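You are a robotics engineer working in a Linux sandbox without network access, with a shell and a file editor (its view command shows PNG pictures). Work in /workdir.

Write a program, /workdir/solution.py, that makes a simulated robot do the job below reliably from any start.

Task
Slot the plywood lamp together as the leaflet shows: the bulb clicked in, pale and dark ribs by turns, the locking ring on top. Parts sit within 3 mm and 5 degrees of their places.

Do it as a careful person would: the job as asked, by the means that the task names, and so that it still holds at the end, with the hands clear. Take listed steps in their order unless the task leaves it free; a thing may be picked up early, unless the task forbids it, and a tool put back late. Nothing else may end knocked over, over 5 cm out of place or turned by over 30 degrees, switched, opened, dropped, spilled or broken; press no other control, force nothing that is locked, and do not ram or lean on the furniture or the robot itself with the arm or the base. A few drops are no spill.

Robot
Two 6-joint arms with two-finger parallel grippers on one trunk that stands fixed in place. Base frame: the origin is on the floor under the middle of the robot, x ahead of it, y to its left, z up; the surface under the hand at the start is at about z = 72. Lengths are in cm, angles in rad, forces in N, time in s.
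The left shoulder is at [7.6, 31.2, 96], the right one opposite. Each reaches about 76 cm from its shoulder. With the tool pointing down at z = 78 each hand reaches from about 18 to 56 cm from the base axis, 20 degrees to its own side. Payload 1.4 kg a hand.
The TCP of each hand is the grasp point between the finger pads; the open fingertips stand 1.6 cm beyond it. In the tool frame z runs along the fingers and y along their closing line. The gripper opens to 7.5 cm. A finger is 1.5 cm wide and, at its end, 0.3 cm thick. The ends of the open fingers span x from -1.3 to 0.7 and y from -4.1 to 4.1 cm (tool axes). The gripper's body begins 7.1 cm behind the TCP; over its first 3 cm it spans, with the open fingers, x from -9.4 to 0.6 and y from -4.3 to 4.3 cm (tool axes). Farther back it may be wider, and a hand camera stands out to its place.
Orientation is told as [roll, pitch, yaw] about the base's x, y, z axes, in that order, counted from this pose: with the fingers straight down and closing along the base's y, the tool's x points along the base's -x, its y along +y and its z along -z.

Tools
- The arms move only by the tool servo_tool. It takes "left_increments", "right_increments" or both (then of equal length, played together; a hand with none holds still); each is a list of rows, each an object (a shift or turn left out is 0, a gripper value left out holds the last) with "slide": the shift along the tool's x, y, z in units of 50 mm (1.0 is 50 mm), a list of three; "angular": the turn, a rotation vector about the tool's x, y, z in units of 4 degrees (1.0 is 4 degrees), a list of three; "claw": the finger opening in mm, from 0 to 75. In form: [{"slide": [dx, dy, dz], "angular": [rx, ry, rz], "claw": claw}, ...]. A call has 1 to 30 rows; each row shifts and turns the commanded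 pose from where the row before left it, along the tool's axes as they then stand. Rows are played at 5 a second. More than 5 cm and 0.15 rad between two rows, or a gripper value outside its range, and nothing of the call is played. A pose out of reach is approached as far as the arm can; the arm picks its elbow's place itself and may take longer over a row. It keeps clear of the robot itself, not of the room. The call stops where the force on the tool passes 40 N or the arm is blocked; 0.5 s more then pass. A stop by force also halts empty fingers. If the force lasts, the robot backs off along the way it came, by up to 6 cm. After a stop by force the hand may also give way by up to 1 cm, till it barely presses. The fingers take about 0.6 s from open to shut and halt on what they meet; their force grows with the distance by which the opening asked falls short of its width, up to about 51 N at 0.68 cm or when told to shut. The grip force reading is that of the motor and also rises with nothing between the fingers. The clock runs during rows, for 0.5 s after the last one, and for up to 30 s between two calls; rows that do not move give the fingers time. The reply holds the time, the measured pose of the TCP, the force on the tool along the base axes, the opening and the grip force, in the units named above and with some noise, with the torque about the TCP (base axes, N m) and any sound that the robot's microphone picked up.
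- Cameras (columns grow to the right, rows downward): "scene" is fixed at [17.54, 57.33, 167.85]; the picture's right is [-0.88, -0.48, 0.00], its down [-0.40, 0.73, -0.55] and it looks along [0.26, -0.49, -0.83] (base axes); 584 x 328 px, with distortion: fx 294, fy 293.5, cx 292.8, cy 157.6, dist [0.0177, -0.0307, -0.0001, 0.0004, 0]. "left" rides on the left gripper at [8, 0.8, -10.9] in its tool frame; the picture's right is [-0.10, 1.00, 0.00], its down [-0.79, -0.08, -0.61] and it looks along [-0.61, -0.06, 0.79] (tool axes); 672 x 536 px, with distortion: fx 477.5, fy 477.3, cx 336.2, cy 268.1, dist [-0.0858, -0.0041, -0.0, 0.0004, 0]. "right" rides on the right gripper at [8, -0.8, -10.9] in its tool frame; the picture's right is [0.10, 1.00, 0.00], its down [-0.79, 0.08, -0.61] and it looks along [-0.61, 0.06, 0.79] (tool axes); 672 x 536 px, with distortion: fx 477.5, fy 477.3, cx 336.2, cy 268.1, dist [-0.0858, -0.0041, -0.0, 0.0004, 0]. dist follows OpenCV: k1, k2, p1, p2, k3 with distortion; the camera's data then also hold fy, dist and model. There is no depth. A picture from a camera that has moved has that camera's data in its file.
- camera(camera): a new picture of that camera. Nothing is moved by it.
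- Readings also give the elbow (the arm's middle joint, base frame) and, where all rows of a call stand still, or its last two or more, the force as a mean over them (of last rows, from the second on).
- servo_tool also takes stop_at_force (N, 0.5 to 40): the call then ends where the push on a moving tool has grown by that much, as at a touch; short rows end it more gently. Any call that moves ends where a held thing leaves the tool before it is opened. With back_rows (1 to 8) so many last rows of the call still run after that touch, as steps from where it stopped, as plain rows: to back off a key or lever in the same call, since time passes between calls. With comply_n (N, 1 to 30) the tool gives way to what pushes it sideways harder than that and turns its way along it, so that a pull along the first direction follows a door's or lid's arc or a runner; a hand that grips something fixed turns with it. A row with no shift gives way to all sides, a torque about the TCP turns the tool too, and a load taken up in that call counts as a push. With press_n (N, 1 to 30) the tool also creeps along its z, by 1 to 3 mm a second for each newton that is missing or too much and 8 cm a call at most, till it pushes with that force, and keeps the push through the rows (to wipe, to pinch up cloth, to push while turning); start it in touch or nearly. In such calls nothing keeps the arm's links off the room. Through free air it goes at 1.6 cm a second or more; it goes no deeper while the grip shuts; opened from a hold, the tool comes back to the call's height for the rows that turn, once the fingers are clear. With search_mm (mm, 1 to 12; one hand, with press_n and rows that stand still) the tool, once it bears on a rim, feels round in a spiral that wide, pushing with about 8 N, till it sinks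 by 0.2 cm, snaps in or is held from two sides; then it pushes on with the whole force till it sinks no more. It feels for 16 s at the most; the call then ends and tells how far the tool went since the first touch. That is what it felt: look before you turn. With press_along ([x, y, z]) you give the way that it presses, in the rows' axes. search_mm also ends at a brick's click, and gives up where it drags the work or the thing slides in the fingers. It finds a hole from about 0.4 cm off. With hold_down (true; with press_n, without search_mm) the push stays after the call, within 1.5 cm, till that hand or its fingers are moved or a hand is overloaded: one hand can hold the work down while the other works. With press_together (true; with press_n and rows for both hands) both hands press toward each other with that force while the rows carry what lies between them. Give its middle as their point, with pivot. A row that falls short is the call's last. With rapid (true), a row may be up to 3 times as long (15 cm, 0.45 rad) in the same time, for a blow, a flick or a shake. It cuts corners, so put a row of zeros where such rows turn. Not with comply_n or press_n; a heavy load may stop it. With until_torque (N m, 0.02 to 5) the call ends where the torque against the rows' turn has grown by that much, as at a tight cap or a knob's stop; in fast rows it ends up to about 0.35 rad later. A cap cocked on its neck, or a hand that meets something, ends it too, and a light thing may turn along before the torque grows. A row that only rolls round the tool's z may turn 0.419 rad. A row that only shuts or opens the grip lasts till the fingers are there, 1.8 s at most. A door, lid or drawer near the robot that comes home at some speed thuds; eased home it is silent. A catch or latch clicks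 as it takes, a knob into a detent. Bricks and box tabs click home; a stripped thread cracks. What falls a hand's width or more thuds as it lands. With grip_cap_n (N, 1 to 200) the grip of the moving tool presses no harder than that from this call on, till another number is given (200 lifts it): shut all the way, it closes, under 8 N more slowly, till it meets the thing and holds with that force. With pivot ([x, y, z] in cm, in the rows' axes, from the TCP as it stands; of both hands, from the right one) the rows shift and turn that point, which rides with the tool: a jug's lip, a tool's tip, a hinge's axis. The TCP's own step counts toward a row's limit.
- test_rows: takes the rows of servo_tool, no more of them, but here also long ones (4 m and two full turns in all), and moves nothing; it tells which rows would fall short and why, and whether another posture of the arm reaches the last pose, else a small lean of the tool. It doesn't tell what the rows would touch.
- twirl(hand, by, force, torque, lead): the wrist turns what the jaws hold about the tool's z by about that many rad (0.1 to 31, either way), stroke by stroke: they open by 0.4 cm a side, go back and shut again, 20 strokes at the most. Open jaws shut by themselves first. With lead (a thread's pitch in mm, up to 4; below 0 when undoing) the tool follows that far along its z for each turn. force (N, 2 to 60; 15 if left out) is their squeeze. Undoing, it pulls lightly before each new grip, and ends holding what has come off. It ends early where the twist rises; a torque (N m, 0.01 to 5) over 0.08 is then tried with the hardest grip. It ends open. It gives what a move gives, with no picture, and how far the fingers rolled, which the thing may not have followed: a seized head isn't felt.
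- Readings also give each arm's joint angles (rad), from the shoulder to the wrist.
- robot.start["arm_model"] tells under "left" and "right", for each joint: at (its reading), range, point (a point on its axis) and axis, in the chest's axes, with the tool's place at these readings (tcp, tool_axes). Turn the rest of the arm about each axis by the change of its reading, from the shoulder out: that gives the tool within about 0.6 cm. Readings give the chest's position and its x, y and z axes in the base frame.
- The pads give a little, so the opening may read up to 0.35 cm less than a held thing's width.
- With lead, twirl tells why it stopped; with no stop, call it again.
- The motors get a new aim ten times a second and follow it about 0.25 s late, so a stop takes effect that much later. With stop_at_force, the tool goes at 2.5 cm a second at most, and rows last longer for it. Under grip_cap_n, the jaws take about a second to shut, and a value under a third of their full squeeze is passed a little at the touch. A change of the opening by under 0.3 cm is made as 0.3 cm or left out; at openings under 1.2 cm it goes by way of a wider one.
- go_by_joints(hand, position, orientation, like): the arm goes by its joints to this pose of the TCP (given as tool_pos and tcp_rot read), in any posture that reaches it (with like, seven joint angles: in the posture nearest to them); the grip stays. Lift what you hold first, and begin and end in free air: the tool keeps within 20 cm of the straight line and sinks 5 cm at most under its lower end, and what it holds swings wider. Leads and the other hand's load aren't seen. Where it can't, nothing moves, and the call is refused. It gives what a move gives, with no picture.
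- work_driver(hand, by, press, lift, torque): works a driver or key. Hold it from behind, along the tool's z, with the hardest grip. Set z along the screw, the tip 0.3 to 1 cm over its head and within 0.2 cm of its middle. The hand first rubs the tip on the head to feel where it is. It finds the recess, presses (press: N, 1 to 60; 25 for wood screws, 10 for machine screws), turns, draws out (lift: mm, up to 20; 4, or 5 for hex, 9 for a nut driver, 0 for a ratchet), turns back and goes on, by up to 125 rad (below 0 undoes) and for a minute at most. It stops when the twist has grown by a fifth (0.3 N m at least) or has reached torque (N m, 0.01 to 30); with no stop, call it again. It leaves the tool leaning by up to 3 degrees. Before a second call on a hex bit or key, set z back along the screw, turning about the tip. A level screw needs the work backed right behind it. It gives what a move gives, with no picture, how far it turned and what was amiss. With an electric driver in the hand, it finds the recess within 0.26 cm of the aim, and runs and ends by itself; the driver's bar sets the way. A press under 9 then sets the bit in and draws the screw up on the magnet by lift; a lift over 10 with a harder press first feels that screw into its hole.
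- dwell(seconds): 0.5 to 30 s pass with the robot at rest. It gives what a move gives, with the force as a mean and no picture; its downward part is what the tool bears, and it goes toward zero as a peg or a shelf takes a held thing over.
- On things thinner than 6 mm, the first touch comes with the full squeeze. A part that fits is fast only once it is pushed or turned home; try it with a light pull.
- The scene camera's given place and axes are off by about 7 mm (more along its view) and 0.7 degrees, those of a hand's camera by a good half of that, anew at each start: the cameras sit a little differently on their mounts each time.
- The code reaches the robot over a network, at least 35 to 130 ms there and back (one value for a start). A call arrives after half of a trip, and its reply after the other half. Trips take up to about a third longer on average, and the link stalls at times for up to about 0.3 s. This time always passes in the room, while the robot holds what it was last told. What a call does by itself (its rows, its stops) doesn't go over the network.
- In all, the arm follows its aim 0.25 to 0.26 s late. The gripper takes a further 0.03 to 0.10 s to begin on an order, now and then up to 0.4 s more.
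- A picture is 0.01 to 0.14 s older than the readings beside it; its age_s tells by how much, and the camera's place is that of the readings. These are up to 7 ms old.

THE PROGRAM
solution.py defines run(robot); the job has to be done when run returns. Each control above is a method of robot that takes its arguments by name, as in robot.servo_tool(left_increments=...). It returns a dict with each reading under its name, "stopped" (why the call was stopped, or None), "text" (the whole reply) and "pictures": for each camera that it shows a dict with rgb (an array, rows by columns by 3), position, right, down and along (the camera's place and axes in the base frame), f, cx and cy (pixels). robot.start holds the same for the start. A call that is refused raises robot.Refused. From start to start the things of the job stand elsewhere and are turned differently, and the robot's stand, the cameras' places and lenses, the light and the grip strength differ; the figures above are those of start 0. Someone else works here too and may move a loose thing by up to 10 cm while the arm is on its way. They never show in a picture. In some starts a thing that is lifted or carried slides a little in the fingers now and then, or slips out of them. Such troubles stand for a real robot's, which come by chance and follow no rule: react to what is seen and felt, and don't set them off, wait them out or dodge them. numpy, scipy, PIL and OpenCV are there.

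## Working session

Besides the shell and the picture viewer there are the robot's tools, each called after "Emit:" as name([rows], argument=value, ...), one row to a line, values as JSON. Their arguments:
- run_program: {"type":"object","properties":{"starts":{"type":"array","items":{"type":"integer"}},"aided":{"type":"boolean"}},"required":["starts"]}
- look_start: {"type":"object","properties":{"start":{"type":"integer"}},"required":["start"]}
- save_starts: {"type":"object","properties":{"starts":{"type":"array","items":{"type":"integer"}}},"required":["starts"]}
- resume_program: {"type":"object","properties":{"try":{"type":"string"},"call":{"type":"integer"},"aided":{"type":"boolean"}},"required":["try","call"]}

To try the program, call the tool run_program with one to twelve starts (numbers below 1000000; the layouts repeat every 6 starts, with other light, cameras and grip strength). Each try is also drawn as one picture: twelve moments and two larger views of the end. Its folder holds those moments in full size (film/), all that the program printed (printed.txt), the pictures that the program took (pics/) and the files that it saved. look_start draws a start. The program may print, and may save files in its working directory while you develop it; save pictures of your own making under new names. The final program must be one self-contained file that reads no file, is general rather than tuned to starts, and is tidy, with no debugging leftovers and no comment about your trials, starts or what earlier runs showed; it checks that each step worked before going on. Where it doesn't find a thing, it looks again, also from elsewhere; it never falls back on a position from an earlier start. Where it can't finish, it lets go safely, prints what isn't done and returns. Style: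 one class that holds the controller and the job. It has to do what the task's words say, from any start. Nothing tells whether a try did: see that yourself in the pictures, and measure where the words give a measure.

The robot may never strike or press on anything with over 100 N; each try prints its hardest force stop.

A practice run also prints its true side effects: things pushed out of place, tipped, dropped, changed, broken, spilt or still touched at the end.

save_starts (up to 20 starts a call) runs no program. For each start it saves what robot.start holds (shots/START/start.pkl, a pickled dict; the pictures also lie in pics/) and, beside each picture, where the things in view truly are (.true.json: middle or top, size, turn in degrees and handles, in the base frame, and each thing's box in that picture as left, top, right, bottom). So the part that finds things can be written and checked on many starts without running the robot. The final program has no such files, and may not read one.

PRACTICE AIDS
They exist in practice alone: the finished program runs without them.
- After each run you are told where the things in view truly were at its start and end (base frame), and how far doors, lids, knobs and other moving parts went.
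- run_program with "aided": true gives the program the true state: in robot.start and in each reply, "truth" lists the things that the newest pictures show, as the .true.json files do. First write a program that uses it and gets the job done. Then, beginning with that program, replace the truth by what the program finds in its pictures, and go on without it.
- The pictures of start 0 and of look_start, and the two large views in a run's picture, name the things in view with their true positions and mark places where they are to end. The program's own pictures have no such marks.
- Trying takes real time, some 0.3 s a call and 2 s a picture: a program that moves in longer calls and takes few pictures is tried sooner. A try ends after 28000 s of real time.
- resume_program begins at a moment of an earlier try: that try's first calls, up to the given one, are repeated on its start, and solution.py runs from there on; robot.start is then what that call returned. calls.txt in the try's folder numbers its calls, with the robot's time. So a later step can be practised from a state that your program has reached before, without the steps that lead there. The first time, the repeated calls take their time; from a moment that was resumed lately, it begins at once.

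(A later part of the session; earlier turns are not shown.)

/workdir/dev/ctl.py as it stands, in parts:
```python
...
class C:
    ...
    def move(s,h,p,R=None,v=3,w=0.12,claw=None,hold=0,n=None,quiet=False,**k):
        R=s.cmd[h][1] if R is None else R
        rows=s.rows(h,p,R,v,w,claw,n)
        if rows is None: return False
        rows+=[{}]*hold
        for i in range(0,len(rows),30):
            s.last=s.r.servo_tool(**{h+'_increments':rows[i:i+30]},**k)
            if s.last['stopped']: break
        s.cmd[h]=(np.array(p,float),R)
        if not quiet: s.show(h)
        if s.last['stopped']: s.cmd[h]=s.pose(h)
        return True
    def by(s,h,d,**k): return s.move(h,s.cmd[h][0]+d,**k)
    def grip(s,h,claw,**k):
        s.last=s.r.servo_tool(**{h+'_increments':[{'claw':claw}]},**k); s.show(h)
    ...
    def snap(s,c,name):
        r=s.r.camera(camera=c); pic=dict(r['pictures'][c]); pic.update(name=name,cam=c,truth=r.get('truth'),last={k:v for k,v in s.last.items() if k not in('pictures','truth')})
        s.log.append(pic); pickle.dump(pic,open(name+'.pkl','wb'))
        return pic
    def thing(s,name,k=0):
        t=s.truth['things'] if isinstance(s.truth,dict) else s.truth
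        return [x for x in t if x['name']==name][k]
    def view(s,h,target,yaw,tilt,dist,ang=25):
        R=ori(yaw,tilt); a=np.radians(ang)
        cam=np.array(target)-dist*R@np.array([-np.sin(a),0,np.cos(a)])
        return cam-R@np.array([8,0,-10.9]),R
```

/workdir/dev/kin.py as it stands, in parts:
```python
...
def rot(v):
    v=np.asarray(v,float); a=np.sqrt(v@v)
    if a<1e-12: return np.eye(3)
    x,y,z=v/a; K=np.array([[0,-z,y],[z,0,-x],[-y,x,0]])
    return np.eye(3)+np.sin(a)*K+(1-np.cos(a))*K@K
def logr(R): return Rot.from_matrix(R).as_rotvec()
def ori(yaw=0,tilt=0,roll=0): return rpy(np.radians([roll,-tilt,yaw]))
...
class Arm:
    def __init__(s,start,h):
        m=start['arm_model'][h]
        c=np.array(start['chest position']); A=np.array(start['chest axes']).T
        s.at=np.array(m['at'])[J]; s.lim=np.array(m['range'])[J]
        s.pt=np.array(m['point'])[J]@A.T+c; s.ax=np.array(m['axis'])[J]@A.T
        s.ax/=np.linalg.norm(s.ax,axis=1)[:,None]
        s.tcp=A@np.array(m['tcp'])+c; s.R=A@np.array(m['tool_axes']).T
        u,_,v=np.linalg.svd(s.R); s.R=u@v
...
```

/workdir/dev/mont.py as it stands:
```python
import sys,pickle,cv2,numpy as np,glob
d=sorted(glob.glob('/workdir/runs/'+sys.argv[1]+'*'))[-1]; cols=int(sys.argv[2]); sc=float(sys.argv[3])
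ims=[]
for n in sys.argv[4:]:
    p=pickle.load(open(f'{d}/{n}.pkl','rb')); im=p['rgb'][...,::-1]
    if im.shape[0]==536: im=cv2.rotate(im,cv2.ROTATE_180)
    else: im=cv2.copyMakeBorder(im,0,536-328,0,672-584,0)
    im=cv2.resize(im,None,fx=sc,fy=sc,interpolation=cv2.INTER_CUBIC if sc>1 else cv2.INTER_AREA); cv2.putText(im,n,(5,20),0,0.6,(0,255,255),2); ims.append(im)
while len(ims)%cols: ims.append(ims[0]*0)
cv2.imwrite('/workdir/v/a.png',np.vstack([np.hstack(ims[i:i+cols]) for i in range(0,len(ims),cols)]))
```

View /workdir/v/a.png

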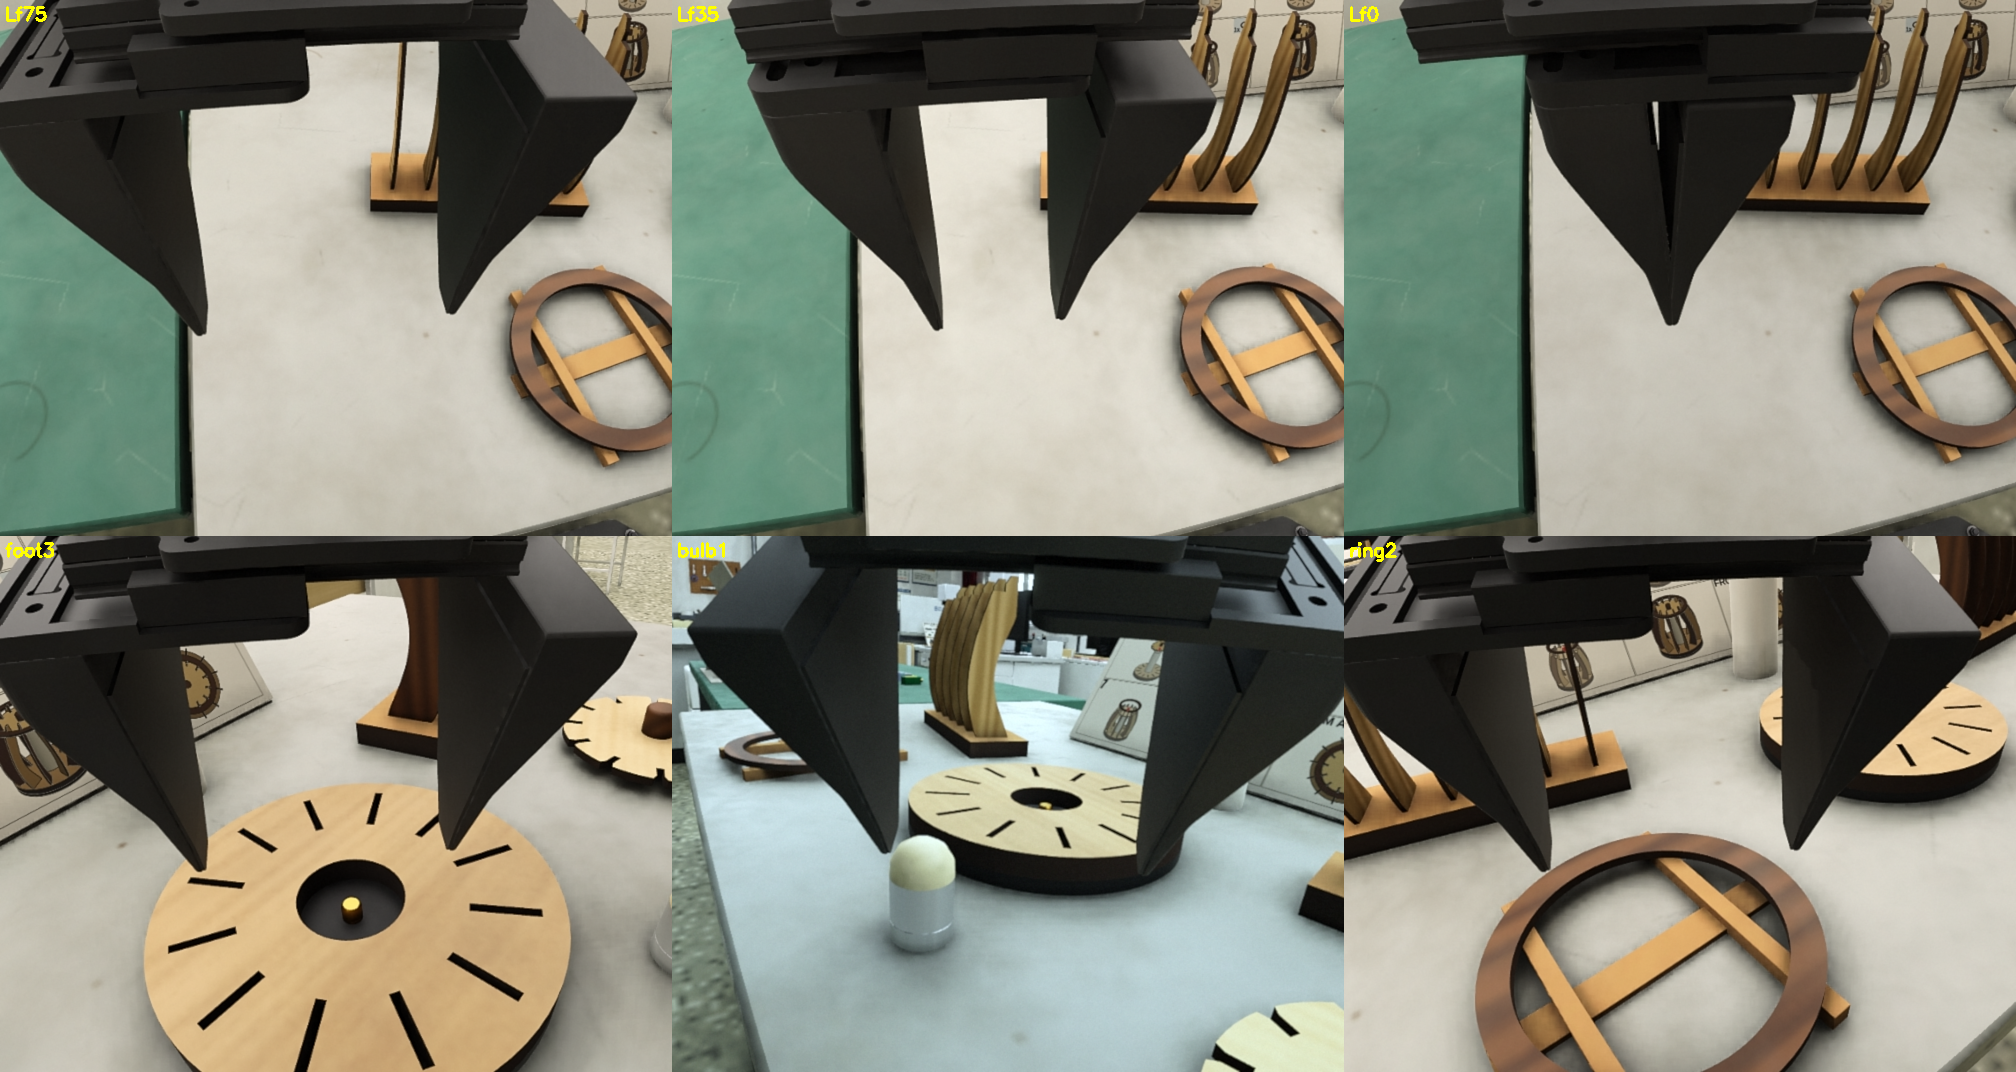

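```bash
cd /workdir; sed -i "s/^HANDS=.*/HANDS=('left','right')\n_f=open('log.txt','w')\nimport builtins\ndef print(*a): builtins.print(*a,file=_f,flush=True)/" dev/ctl.py
sed -i "s/if s.last\['stopped'\]: s.cmd\[h\]=s.pose(h)/if s.last['stopped'] or 'out of reach' in s.last['text']: s.cmd[h]=s.pose(h)/" dev/ctl.py
cat > solution.py <<'E'
import sys; sys.path.insert(0,'/workdir/dev')
from ctl import *
def run(robot):
    c=C(robot)
    h='left'
    th=c.thing('pale rib',5); yaw=th['yaw']-180; o=np.array([np.cos(np.radians(th['yaw'])),np.sin(np.radians(th['yaw'])),0])
    g=np.array(th['centre'][:2]+[85.5])+0.6*o; R=ori(yaw,35)
    c.move(h,[35,30,96],ori(yaw,20))
    r=robot.test_rows(left_increments=[{'slide':[0,0,1]},{'slide':[0,0,20]}]); print(r)
    c.move(h,g+8*o+[0,0,3],R,claw=22); c.snap(h,'pre1')
    c.move(h,g+4.5*o+[0,0,1],R); c.snap(h,'pre2')
    c.move('right',[30,-30,92],ori(30,20))
    c.move('right',[42,-12,86],ori(70,45)); c.snap('right','side0')
    c.move(h,g,R,v=1); c.snap(h,'pre3'); c.snap('right','side1')
    c.grip(h,0); c.snap(h,'held0')
    c.by(h,[0,0,3],v=0.5); c.snap(h,'held1');  c.snap('right','side2')
    c.by(h,[-8,0,2]); 
    c.move(h,[42,9,89],ori(-10,35)); c.snap(h,'held2')
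    c.move('right',[42,-10,80],ori(80,50)); c.snap('right','side3')
    c.move('right',[42,-6,80],ori(80,50)); c.snap('right','side4')
    c.move('right',[42,-6,90],ori(80,50)); c.snap('right','side5')
    c.move('right',[42,-6,97],ori(80,50)); c.snap('right','side6')
    c.move('right',[42,-17,90],ori(80,50)); c.snap('right','side7')
    h='right'
    c.move(h,[36,-30,88],ori(0,10),claw=45)
    c.move(h,[36.1,-30,75.2],ori(0,10),v=2); c.snap(h,'wh0')
    c.grip(h,0); c.snap(h,'wh1')
    c.by(h,[0,0,12]); c.snap(h,'wh2')
    c.move('left',[42,20,89],ori(-40,35))
    c.move(h,[42,-5,88],ori(50,30))
    c.move('left',[36,10,89],ori(-50,55)); c.snap('left','wh3')
    c.move(h,[42,-5,92],ori(50,70));c.snap('left','wh4')
E
```

```text
(no output)
```

Emit:
run_program(starts=[0], aided=true)

```text
start 0: the program ran to its end; ended at 40 s after 43 calls; force stops 0; side effects: sl pale5 is still touched; picture: runs/004_start0/film.png
truly, at the start (base frame, cm): lamp foot middle [43.8, -4.6, 73.2], turned -92.0 degrees; diffuser tube middle [62.9, -6.5, 80.0], turned -101.0 degrees; notched wheel middle [36.1, -30.0, 73.7], turned -76.0 degrees; pale rib middle [56.8, 34.2, 81.9], turned 167.0 degrees; pale rib middle [56.0, 30.7, 81.9], turned 167.0 degrees; pale rib middle [55.1, 27.2, 81.9], turned 167.0 degrees; pale rib middle [54.3, 23.7, 81.9], turned 167.0 degrees; pale rib middle [53.5, 20.2, 81.9], turned 167.0 degrees; pale rib middle [52.7, 16.7, 81.9], turned 167.0 degrees; dark rib middle [51.6, -22.4, 81.9], turned -172.0 degrees; dark rib middle [52.1, -25.9, 81.9], turned -172.0 degrees; dark rib middle [52.7, -29.5, 81.9], turned -172.0 degrees; dark rib middle [53.2, -33.1, 81.9], turned -172.0 degrees; dark rib middle [53.7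, -36.6, 81.9], turned -172.0 degrees; dark rib middle [54.2, -40.2, 81.9], turned -172.0 degrees; locking ring middle [34.5, 20.8, 73.3], turned -83.0 degrees
truly, at the end (base frame, cm): lamp foot middle [43.8, -4.6, 73.2], turned -92.0 degrees; diffuser tube middle [62.9, -6.5, 80.0], turned -101.0 degrees; notched wheel middle [35.6, -37.4, 73.7], turned -79.0 degrees; pale rib middle [49.3, 21.9, 82.3], turned 130.0 degrees; pale rib middle [46.5, 19.6, 82.4], turned 130.0 degrees; pale rib middle [43.6, 17.3, 82.5], turned 130.0 degrees; pale rib middle [40.8, 15.0, 82.6], turned 130.0 degrees; pale rib middle [38.0, 12.7, 82.7], turned 129.0 degrees; pale rib middle [35.7, 9.9, 83.0], turned 130.0 degrees; dark rib middle [51.6, -22.4, 81.9], turned -172.0 degrees; dark rib middle [52.1, -25.9, 81.9], turned -172.0 degrees; dark rib middle [52.7, -29.5, 81.9], turned -172.0 degrees; dark rib middle [53.2, -33.1, 81.9], turned -172.0 degrees; dark rib middle [53.7, -36.6, 81.9], turned -172.0 degrees; dark rib middle [54.2, -40.2, 81.9], turned -172.0 degrees; locking ring middle [34.5, 20.9, 73.3], turned -83.0 degrees
```

```bash
cd /workdir; d=$(ls -d runs/* | tail -1); echo $d; cut -c1-400 $d/log.txt; python3 dev/mont.py 004 3 0.9 pre2 side1 held1 side3 side5 side7 wh1 wh3 wh4
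```

```text
runs/004_start0
l t 2.2 cmd [35. 30. 96.] err [ 0.06 -0.1   0.03] [ 0.07  0.28 -0.01] F [-0.8, 0.4, -1.7] w 7.51 0.2  
{'stopped': None, 'text': 'left hand would fall short: row 2 (row 2: joint 2 at its end (1 is at the shoulder); short by 48.2 cm and 0.0 rad; no clear posture reaches the last pose from here)', 'left hand would fall short': 'row 2 (row 2: joint 2 at its end (1 is at the shoulder); short by 48.2 cm and 0.0 rad; no clear posture reaches the last pose from here)', 'truth': [{'name': 'lamp foot', 'cen
l t 4.3 cmd [44.32 18.63 88.5 ] err [-0.28  0.1   0.01] [ 0.02  0.1  -0.12] F [3.0, 0.5, -0.4] w 2.2 0.0  
l t 5.4 cmd [47.73 17.85 86.5 ] err [-0.32  0.02 -0.1 ] [ 0.02  0.1  -0.12] F [-3.5, 0.7, 0.7] w 2.2 0.0  
r t 7.5 cmd [ 30. -30.  92.] err [-0.08 -0.08  0.07] [-0.03  0.05 -0.09] F [2.8, -0.3, 1.3] w 7.51 0.0  
r t 9.8 cmd [ 42. -12.  86.] err [-0.1   0.02 -0.18] [-0.43  0.07 -0.29] F [-3.7, -1.5, -0.3] w 7.51 0.1  
l t 11.5 cmd [52.12 16.83 85.5 ] err [-0.13 -0.12  0.21] [ 0.09 -0.44  0.01] F [-2.5, 0.4, -0.2] w 2.2 0.0  
l t 12.7 cmd [52.12 16.83 85.5 ] err [-0.11 -0.35  0.26] [-1.07 -0.29 -0.07] F [-1.0, 0.0, 0.2] w 0.32 50.5  
l t 14.6 cmd [52.12 16.83 88.5 ] err [-1.4  -0.12 -2.11] [-0.32  4.06 -0.1 ] F [-0.3, 0.1, -3.4] w 0.32 51.4  
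l t 16.1 cmd [44.12 16.83 90.5 ] err [-1.18 -0.1  -1.34] [-0.8   3.64 -0.41] F [3.0, -0.4, -3.0] w 0.32 50.5  
l t 17.3 cmd [42.  9. 89.] err [-1.41  0.1  -1.12] [-0.5   2.93 -0.58] F [-3.0, 3.4, -3.5] w 0.32 51.5  
r t 18.6 cmd [ 42. -10.  80.] err [-0.14  0.17  0.17] [ 0.03  0.07 -0.1 ] F [-3.7, -1.2, 1.7] w 7.51 0.1  
r t 19.7 cmd [42. -6. 80.] err [-0.15  0.02  0.21] [0.33 0.09 0.16] F [-1.2, -0.5, 0.6] w 7.51 0.0  
r t 21.2 cmd [42. -6. 90.] err [-0.11 -0.03 -0.38] [0.23 0.22 0.24] F [2.7, 0.6, -1.3] w 7.51 0.1  
r t 22.5 cmd [42. -6. 97.] err [ 0.06 -0.12 -0.26] [0.25 0.33 0.14] F [-1.0, -0.2, -1.1] w 7.51 0.0  
r t 24.2 cmd [ 42. -17.  90.] err [0.25 0.06 0.36] [-0.09 -0.66 -0.06] F [2.7, 0.2, 0.7] w 7.51 0.1  
r t 27.6 cmd [ 36. -30.  88.] err [0.06 0.15 0.01] [ 0.51 -0.48  0.38] F [-2.3, -0.1, -0.8] w 4.5 0.0  
r t 29.6 cmd [ 36.1 -30.   75.2] err [0.07 0.06 0.15] [ 0.51 -0.37  0.26] F [-0.4, 0.6, 1.1] w 4.5 0.1  
r t 30.7 cmd [ 36.1 -30.   75.2] err [0.04 0.02 0.08] [ 0.23 -0.31  0.21] F [0.4, 0.3, 0.5] w 0.0 39.0  
r t 32.2 cmd [ 36.1 -30.   87.2] err [ 0.06  0.12 -0.25] [0.23 0.2  0.21] F [0.6, -0.3, -1.3] w 0.0 39.1  
l t 33.9 cmd [42. 20. 89.] err [-1.37 -0.14 -1.26] [-0.5   3.78  0.23] F [-1.8, -0.5, -3.8] w 0.32 51.1  
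r t 36.3 cmd [42. -5. 88.] err [-0.11 -0.09 -0.06] [-0.13 -0.02 -0.38] F [-4.7, -3.1, -0.1] w 0.0 39.2  
l t 37.8 cmd [36. 10. 89.] err [-1.77  0.69 -1.98] [1.71 5.27 0.91] F [1.0, -1.0, -1.9] w 0.32 51.1  
r t 39.8 cmd [42. -5. 92.] err [ 0.09  0.02 -0.12] [-0.32  0.22 -0.2 ] F [3.0, 2.5, -2.2] w 0.0 39.6  
```

View /workdir/v/a.png

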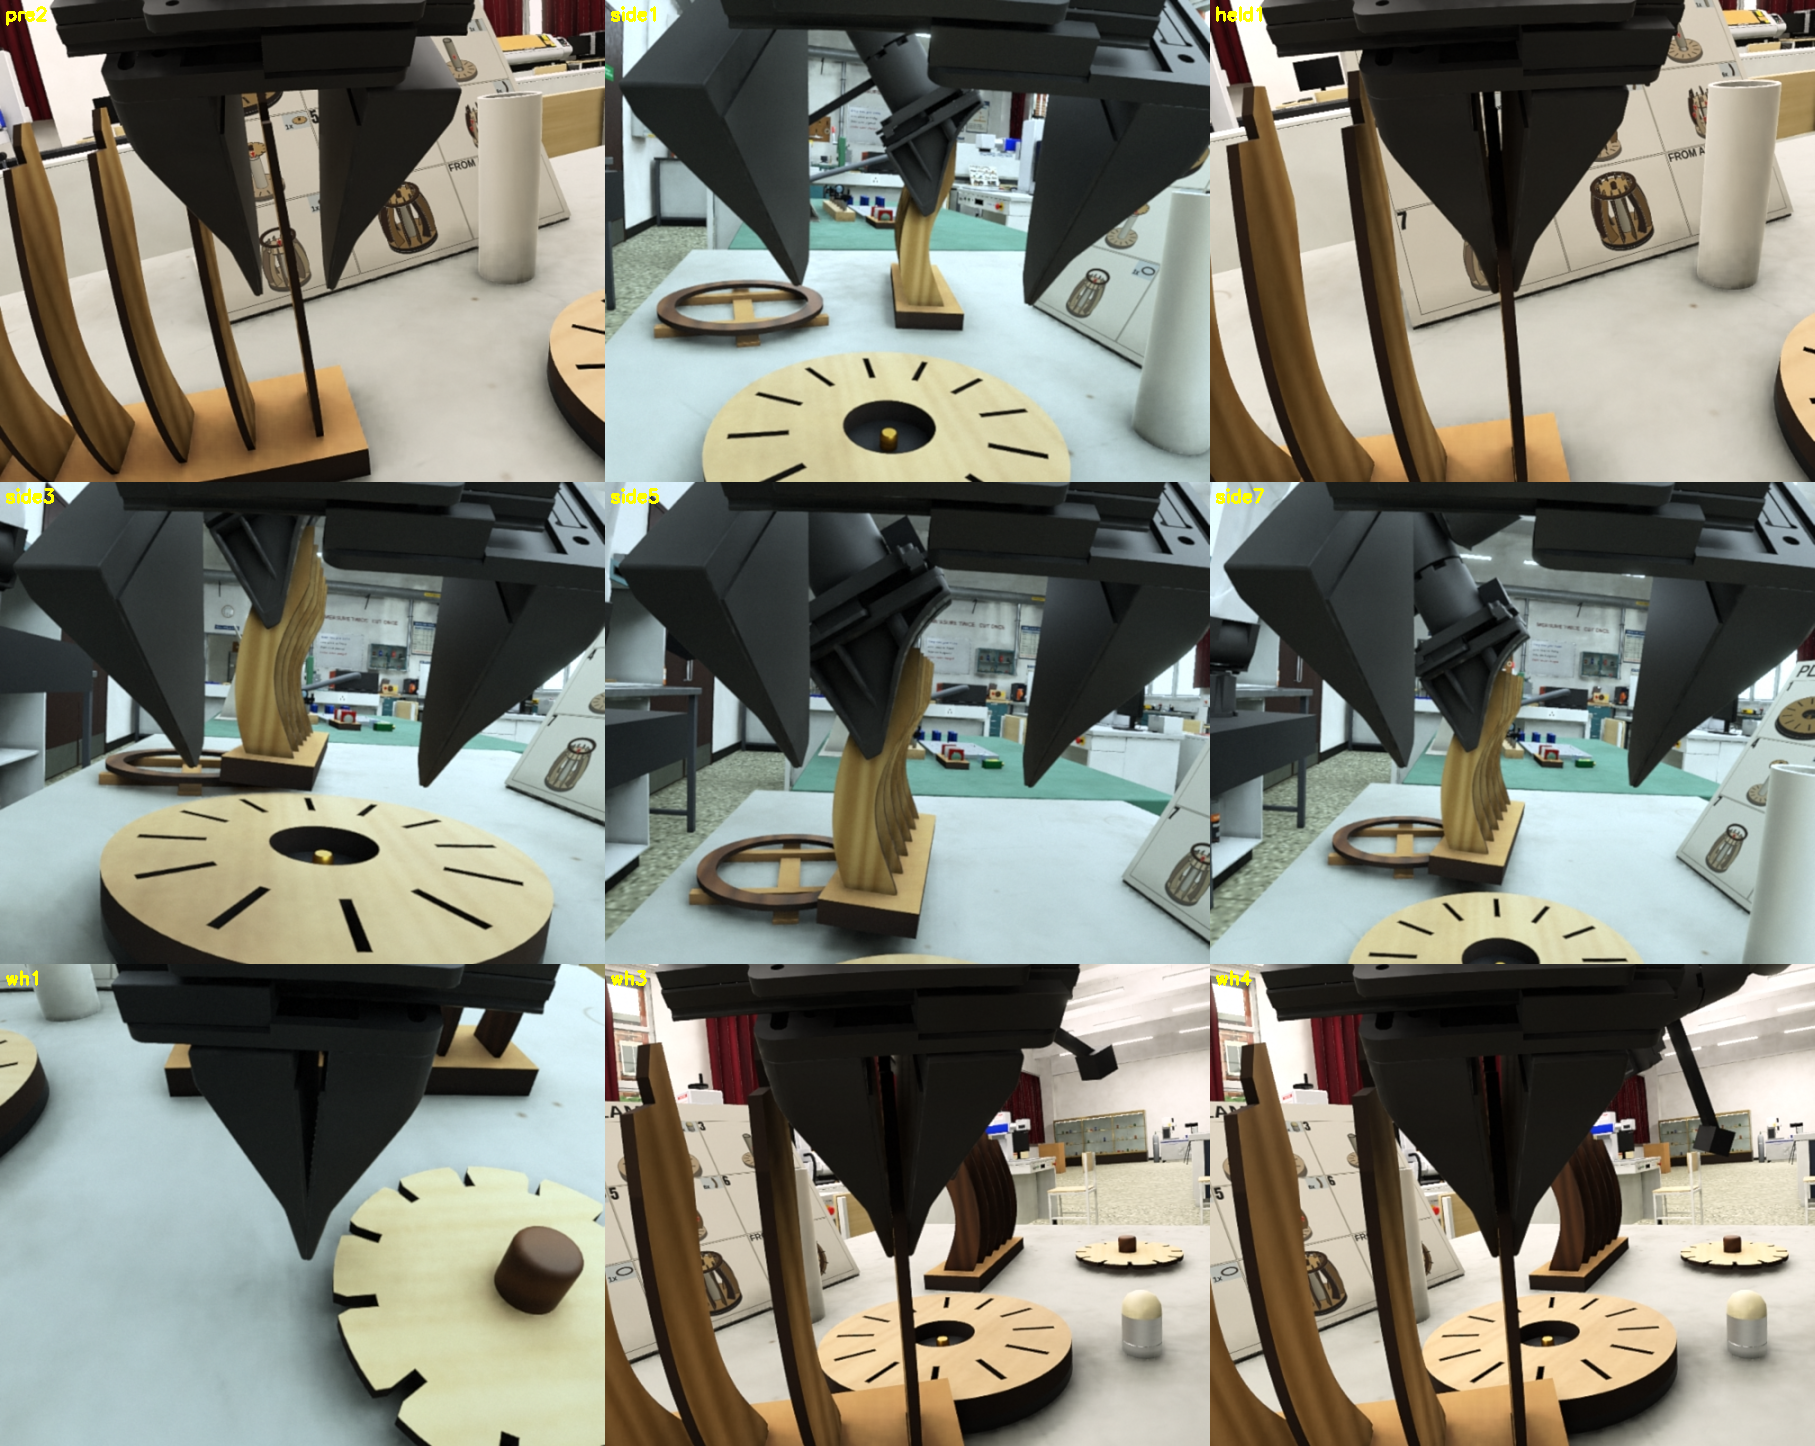

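```bash
cd /workdir
cat > dev/vis.py <<'E'
import numpy as np, cv2, pickle, glob
from kin import *
from scipy.optimize import least_squares
from scipy.ndimage import map_coordinates
np.set_printoptions(precision=2,suppress=True,linewidth=200)
def load(run,n): return pickle.load(open(sorted(glob.glob('/workdir/runs/'+run+'*'))[-1]+'/'+n+'.pkl','rb'))
class Cam:
    def __init__(s,p):
        s.rgb=p['rgb']; s.K=np.array([[p['f'],0,p['cx']],[0,p['fy'],p['cy']],[0,0,1]]); s.d=np.array(p['dist'],float)
        R=np.array([p['right'],p['down'],p['along']]).T; u,_,v=np.linalg.svd(R); s.R=u@v; s.p=np.array(p['position'],float)
        s.g=cv2.cvtColor(s.rgb,cv2.COLOR_RGB2GRAY).astype(np.float32)
    def pix(s,X):
        x=X[...,0]/X[...,2]; y=X[...,1]/X[...,2]; r=np.minimum(x*x+y*y,2.5); k1,k2,p1,p2,k3=s.d
        f=1+r*(k1+r*(k2+r*k3))
        return np.stack([s.K[0,0]*(x*f+2*p1*x*y+p2*(r+2*x*x))+s.K[0,2],s.K[1,1]*(y*f+p1*(r+2*y*y)+2*p2*x*y)+s.K[1,2]],-1)
    def proj(s,X): return s.pix((np.asarray(X,float)-s.p)@s.R)
    def ray(s,uv):
        n=cv2.undistortPoints(np.asarray(uv,float).reshape(-1,1,2),s.K,s.d).reshape(-1,2)
        return np.c_[n,np.ones(len(n))]@s.R.T
    def onz(s,uv,z):
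        r=s.ray(uv); return s.p+r*((z-s.p[2])/r[:,2:])
    def rect(s,o,ex,ey,W,H,res):
        u,v=np.meshgrid((np.arange(int(W/res))+.5)*res-W/2,H/2-(np.arange(int(H/res))+.5)*res)
        X=np.array(o)+u[...,None]*np.array(ex)+v[...,None]*np.array(ey)
        m=s.proj(X).astype(np.float32)
        return cv2.remap(s.rgb,m[...,0],m[...,1],cv2.INTER_CUBIC)
def edges(img,uv,n,rng,pol):
    t=np.arange(-rng-1,rng+1.01,0.5)
    P=uv[:,None]+t[None,:,None]*n[:,None]
    v=map_coordinates(img,[P[...,1],P[...,0]],order=1,mode='nearest')
    g=(v[:,2:]-v[:,:-2]); g=np.abs(g) if np.all(pol==0) else g*np.reshape(pol,(-1,1))
    k=np.clip(g.argmax(1),1,g.shape[1]-2); i=np.arange(len(k))
    a,b,c=g[i,k-1],g[i,k],g[i,k+1]
    return t[k+1]+0.5*np.clip(0.5*(a-c)/np.minimum(a-2*b+c,-1e-6),-1,1),b
E
cat > /tmp/foot.py <<'E'
import sys; sys.path.insert(0,'/workdir/dev')
from vis import *
def model(r0,r1,w,rr):
    P=[];N=[];K=[]
    for k in range(12):
        a=k*np.pi/6; e=np.array([np.cos(a),np.sin(a),0]); t=np.array([-e[1],e[0],0])
        for f in np.linspace(.12,.88,7):
            for sg in(-1,1): P.append(e*(r0+f*(r1-r0))+sg*w/2*t); N.append(sg*t); K.append(0)
        P+= [e*r0,e*r1]; N+=[-e,e]; K+=[1,1]
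    for a in np.arange(0,6.28,.1):
        e=np.array([np.cos(a),np.sin(a),0]); P+=[e*rr]; N+=[e]; K+=[2]
        P+=[e*9.5]; N+=[-e]; K+=[3]
    return np.array(P),np.array(N),np.array(K)
for run,n in (('003','foot3'),('003','foot1'),('004','side1'),('004','side3')):
    p=load(run,n); c=Cam(p)
    im=c.rect([43.8,-4.6,74.4],[1,0,0],[0,1,0],30,30,.05)
    g=im.astype(float); wood=((g[...,0]-g[...,2])>25)&(g[...,0]>120)
    nl,lab,st,ce=cv2.connectedComponentsWithStats((~wood).astype(np.uint8))
    pts=np.array([[ce[i,0]*.05-15+43.8,15-ce[i,1]*.05-4.6,74.4] for i in range(nl) if 250<st[i,4]<1200])
    sol=least_squares(lambda x:np.hypot(pts[:,0]-x[0],pts[:,1]-x[1])-x[2],[43.8,-4.6,7],loss='soft_l1').x
    ang=np.arctan2(pts[:,1]-sol[1],pts[:,0]-sol[0]); a0=np.angle(np.exp(12j*ang).sum())/12
    k=np.round((ang-a0)/(np.pi/6)); ok=np.abs(np.hypot(pts[:,0]-sol[0],pts[:,1]-sol[1])-sol[2])<1
    obj=np.c_[6.9*np.cos(k*np.pi/6),6.9*np.sin(k*np.pi/6),0*k][ok]
    _,rv,tv=cv2.solvePnP(obj,c.proj(pts[ok]),c.K,c.d,flags=cv2.SOLVEPNP_SQPNP)
    x=np.r_[rv.ravel(),tv.ravel(),5.4,8.4,.45,2.55]
    chroma=c.rgb[...,0].astype(np.float32)-c.rgb[...,2]
    for rng in(6,4,3,2,2):
        P,N,K=model(*x[6:]); f=lambda x,P:c.pix(P@rot(x[:3]).T+x[3:6])
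        uv=f(x,P); T=np.cross(N,[0,0,1]); t=f(x,P+.01*T)-uv; nn=np.c_[t[:,1],-t[:,0]]; nn/=np.linalg.norm(nn,axis=1)[:,None]
        nn*=np.sign(((f(x,P+.01*N)-uv)*nn).sum(1))[:,None]
        d,b=edges(c.g,uv,nn,rng,1); ok=(b>25)&(uv>3).all(1)&(uv<[668,532]).all(1)
        tgt=uv+d[:,None]*nn
        r=least_squares(lambda x:((f(x,model(*x[6:])[0])-tgt)*nn).sum(1)[ok],x,loss='cauchy',f_scale=.4); x=r.x
    R=c.R@rot(x[:3]); print(n,ok.sum(),'res',np.median(np.abs(r.fun)),'geo',np.round(x[6:],3),'pos',c.p+c.R@x[3:6],'rot',np.degrees(logr(R)))
E
python3 /tmp/foot.py
```

```text
foot3 262 res 0.07689283741280022 geo [5.38 8.43 0.43 2.53] pos [43.77 -5.65 74.83] rot [-5.58  1.05  1.01]
foot1 240 res 0.08363723603232343 geo [5.39 8.41 0.41 2.52] pos [44.38 -5.66 75.12] rot [-4.64  0.32  2.18]
side1 202 res 0.10186345346600359 geo [5.39 8.41 0.38 2.52] pos [44.06 -4.16 74.87] rot [ 1.48 -0.85 -1.77]
side3 276 res 0.1576788157560629 geo [5.37 8.41 0.4  2.51] pos [43.95 -4.26 74.8 ] rot [ 1.59 -0.74 -1.82]
```

```bash
cd /workdir
cat > solution.py <<'E'
import sys; sys.path.insert(0,'/workdir/dev')
from ctl import *
def run(robot):
    c=C(robot)
    pickle.dump({k:v for k,v in robot.start.items() if k!='pictures'},open('start.pkl','wb'))
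    f=np.array(c.thing('lamp foot')['centre'])+[0,0,1.2]
    for h,sg in(('left',-1),('right',1)):
        home=c.cmd[h]
        c.move(h,[34,-sg*20,97],ori(sg*20,10))
        k=0
        for yaw,tilt,dist,ang in [(40,0,33,25),(40,20,33,22),(40,35,26,18),(10,30,25,18),(-10,10,28,22),(70,10,28,22),(75,35,24,18),(40,5,20,22),(40,40,20,16),(40,35,26,18),(100,5,28,22),(40,0,33,25)]:
            p,R=c.view(h,f,sg*yaw,tilt,dist,ang)
            if c.move(h,p,R): c.snap(h,'%s%02d'%(h[0],k))
            k+=1
        c.move(h,[34,-sg*20,97],ori(sg*20,10))
        c.move(h,[30,-sg*42,97],ori(0,5))
E
```

```text
(no output)
```

Emit:
run_program(starts=[0,1,9], aided=true)

```text
start 0: the program ran to its end; ended at 52 s after 46 calls; force stops 0; side effects: none; picture: runs/005_start0/film.png
truly, at the start (base frame, cm): lamp foot middle [43.8, -4.6, 73.2], turned -92.0 degrees; diffuser tube middle [62.9, -6.5, 80.0], turned -101.0 degrees; notched wheel middle [36.1, -30.0, 73.7], turned -76.0 degrees; pale rib middle [56.8, 34.2, 81.9], turned 167.0 degrees; pale rib middle [56.0, 30.7, 81.9], turned 167.0 degrees; pale rib middle [55.1, 27.2, 81.9], turned 167.0 degrees; pale rib middle [54.3, 23.7, 81.9], turned 167.0 degrees; pale rib middle [53.5, 20.2, 81.9], turned 167.0 degrees; pale rib middle [52.7, 16.7, 81.9], turned 167.0 degrees; dark rib middle [51.6, -22.4, 81.9], turned -172.0 degrees; dark rib middle [52.1, -25.9, 81.9], turned -172.0 degrees; dark rib middle [52.7, -29.5, 81.9], turned -172.0 degrees; dark rib middle [53.2, -33.1, 81.9], turned -172.0 degrees; dark rib middle [53.7, -36.6, 81.9], turned -172.0 degrees; dark rib middle [54.2, -40.2, 81.9], turned -172.0 degrees; locking ring middle [34.5, 20.8, 73.3], turned -83.0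 degrees
truly, at the end (base frame, cm): lamp foot middle [43.8, -4.6, 73.2], turned -92.0 degrees; diffuser tube middle [62.9, -6.5, 80.0], turned -101.0 degrees; notched wheel middle [36.1, -30.0, 73.7], turned -76.0 degrees; pale rib middle [56.8, 34.2, 81.9], turned 167.0 degrees; pale rib middle [56.0, 30.7, 81.9], turned 167.0 degrees; pale rib middle [55.1, 27.2, 81.9], turned 167.0 degrees; pale rib middle [54.3, 23.7, 81.9], turned 167.0 degrees; pale rib middle [53.5, 20.2, 81.9], turned 167.0 degrees; pale rib middle [52.7, 16.7, 81.9], turned 167.0 degrees; dark rib middle [51.6, -22.4, 81.9], turned -172.0 degrees; dark rib middle [52.1, -25.9, 81.9], turned -172.0 degrees; dark rib middle [52.7, -29.5, 81.9], turned -172.0 degrees; dark rib middle [53.2, -33.1, 81.9], turned -172.0 degrees; dark rib middle [53.7, -36.6, 81.9], turned -172.0 degrees; dark rib middle [54.2, -40.2, 81.9], turned -172.0 degrees; locking ring middle [34.5, 20.8, 73.3], turned -83.0 degrees

start 1: the program ran to its end; ended at 58 s after 54 calls; force stops 0; side effects: none; picture: runs/005_start1/film.png
truly, at the start (base frame, cm): lamp foot middle [42.8, -1.0, 73.2], turned -86.0 degrees; diffuser tube middle [62.9, -3.8, 80.0], turned -103.0 degrees; notched wheel middle [34.6, -29.9, 73.7], turned -59.0 degrees; pale rib middle [53.6, 30.5, 81.9], turned -156.0 degrees; pale rib middle [55.1, 27.2, 81.9], turned -156.0 degrees; pale rib middle [56.6, 23.9, 81.9], turned -156.0 degrees; pale rib middle [58.1, 20.6, 81.9], turned -156.0 degrees; pale rib middle [59.6, 17.4, 81.9], turned -156.0 degrees; pale rib middle [61.0, 14.1, 81.9], turned -156.0 degrees; dark rib middle [51.0, -25.6, 81.9], turned -179.0 degrees; dark rib middle [51.1, -29.2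, 81.9], turned -179.0 degrees; dark rib middle [51.2, -32.8, 81.9], turned -179.0 degrees; dark rib middle [51.3, -36.4, 81.9], turned -179.0 degrees; dark rib middle [51.3, -40.0, 81.9], turned -179.0 degrees; dark rib middle [51.4, -43.6, 81.9], turned -179.0 degrees; locking ring middle [37.2, 22.1, 73.3], turned -102.0 degrees
truly, at the end (base frame, cm): lamp foot middle [42.8, -1.0, 73.2], turned -86.0 degrees; diffuser tube middle [62.9, -3.8, 80.0], turned -103.0 degrees; notched wheel middle [34.6, -29.9, 73.7], turned -59.0 degrees; pale rib middle [53.6, 30.5, 81.9], turned -156.0 degrees; pale rib middle [55.1, 27.2, 81.9], turned -156.0 degrees; pale rib middle [56.6, 23.9, 81.9], turned -156.0 degrees; pale rib middle [58.1, 20.6, 81.9], turned -156.0 degrees; pale rib middle [59.6, 17.4, 81.9], turned -156.0 degrees; pale rib middle [61.0, 14.1, 81.9], turned -156.0 degrees; dark rib middle [51.0, -25.6, 81.9], turned -179.0 degrees; dark rib middle [51.1, -29.2, 81.9], turned -179.0 degrees; dark rib middle [51.2, -32.8, 81.9], turned -179.0 degrees; dark rib middle [51.3, -36.4, 81.9], turned -179.0 degrees; dark rib middle [51.3, -40.0, 81.9], turned -179.0 degrees; dark rib middle [51.4, -43.6, 81.9], turned -179.0 degrees; locking ring middle [37.2, 22.1, 73.3], turned -102.0 degrees

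start 9: the program ran to its end; ended at 57 s after 54 calls; force stops 0; side effects: none; picture: runs/005_start9/film.png
truly, at the start (base frame, cm): lamp foot middle [39.6, -4.5, 73.2], turned -92.0 degrees; diffuser tube middle [56.7, -9.0, 80.0], turned -60.0 degrees; notched wheel middle [37.9, -30.1, 73.7], turned -91.0 degrees; pale rib middle [53.7, 33.9, 81.9], turned 175.0 degrees; pale rib middle [53.4, 30.3, 81.9], turned 175.0 degrees; pale rib middle [53.1, 26.7, 81.9], turned 175.0 degrees; pale rib middle [52.9, 23.1, 81.9], turned 175.0 degrees; pale rib middle [52.6, 19.5, 81.9], turned 175.0 degrees; pale rib middle [52.3, 15.9, 81.9], turned 175.0 degrees; dark rib middle [49.7, -20.3, 81.9], turned -175.0 degrees; dark rib middle [50.0, -23.9, 81.9], turned -175.0 degrees; dark rib middle [50.4, -27.5, 81.9], turned -175.0 degrees; dark rib middle [50.7, -31.1, 81.9], turned -175.0 degrees; dark rib middle [51.0, -34.6, 81.9], turned -175.0 degrees; dark rib middle [51.4, -38.2, 81.9], turned -175.0 degrees; locking ring middle [38.1, 24.6, 73.3], turned -91.0 degrees
truly, at the end (base frame, cm): lamp foot middle [39.6, -4.5, 73.2], turned -92.0 degrees; diffuser tube middle [56.7, -9.0, 80.0], turned -60.0 degrees; notched wheel middle [37.9, -30.1, 73.7], turned -91.0 degrees; pale rib middle [53.7, 33.9, 81.9], turned 175.0 degrees; pale rib middle [53.4, 30.3, 81.9], turned 175.0 degrees; pale rib middle [53.1, 26.7, 81.9], turned 175.0 degrees; pale rib middle [52.9, 23.1, 81.9], turned 175.0 degrees; pale rib middle [52.6, 19.5, 81.9], turned 175.0 degrees; pale rib middle [52.3, 15.9, 81.9], turned 175.0 degrees; dark rib middle [49.7, -20.3, 81.9], turned -175.0 degrees; dark rib middle [50.0, -23.9, 81.9], turned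 -175.0 degrees; dark rib middle [50.4, -27.5, 81.9], turned -175.0 degrees; dark rib middle [50.7, -31.1, 81.9], turned -175.0 degrees; dark rib middle [51.0, -34.6, 81.9], turned -175.0 degrees; dark rib middle [51.4, -38.2, 81.9], turned -175.0 degrees; locking ring middle [38.1, 24.6, 73.3], turned -91.0 degrees
```

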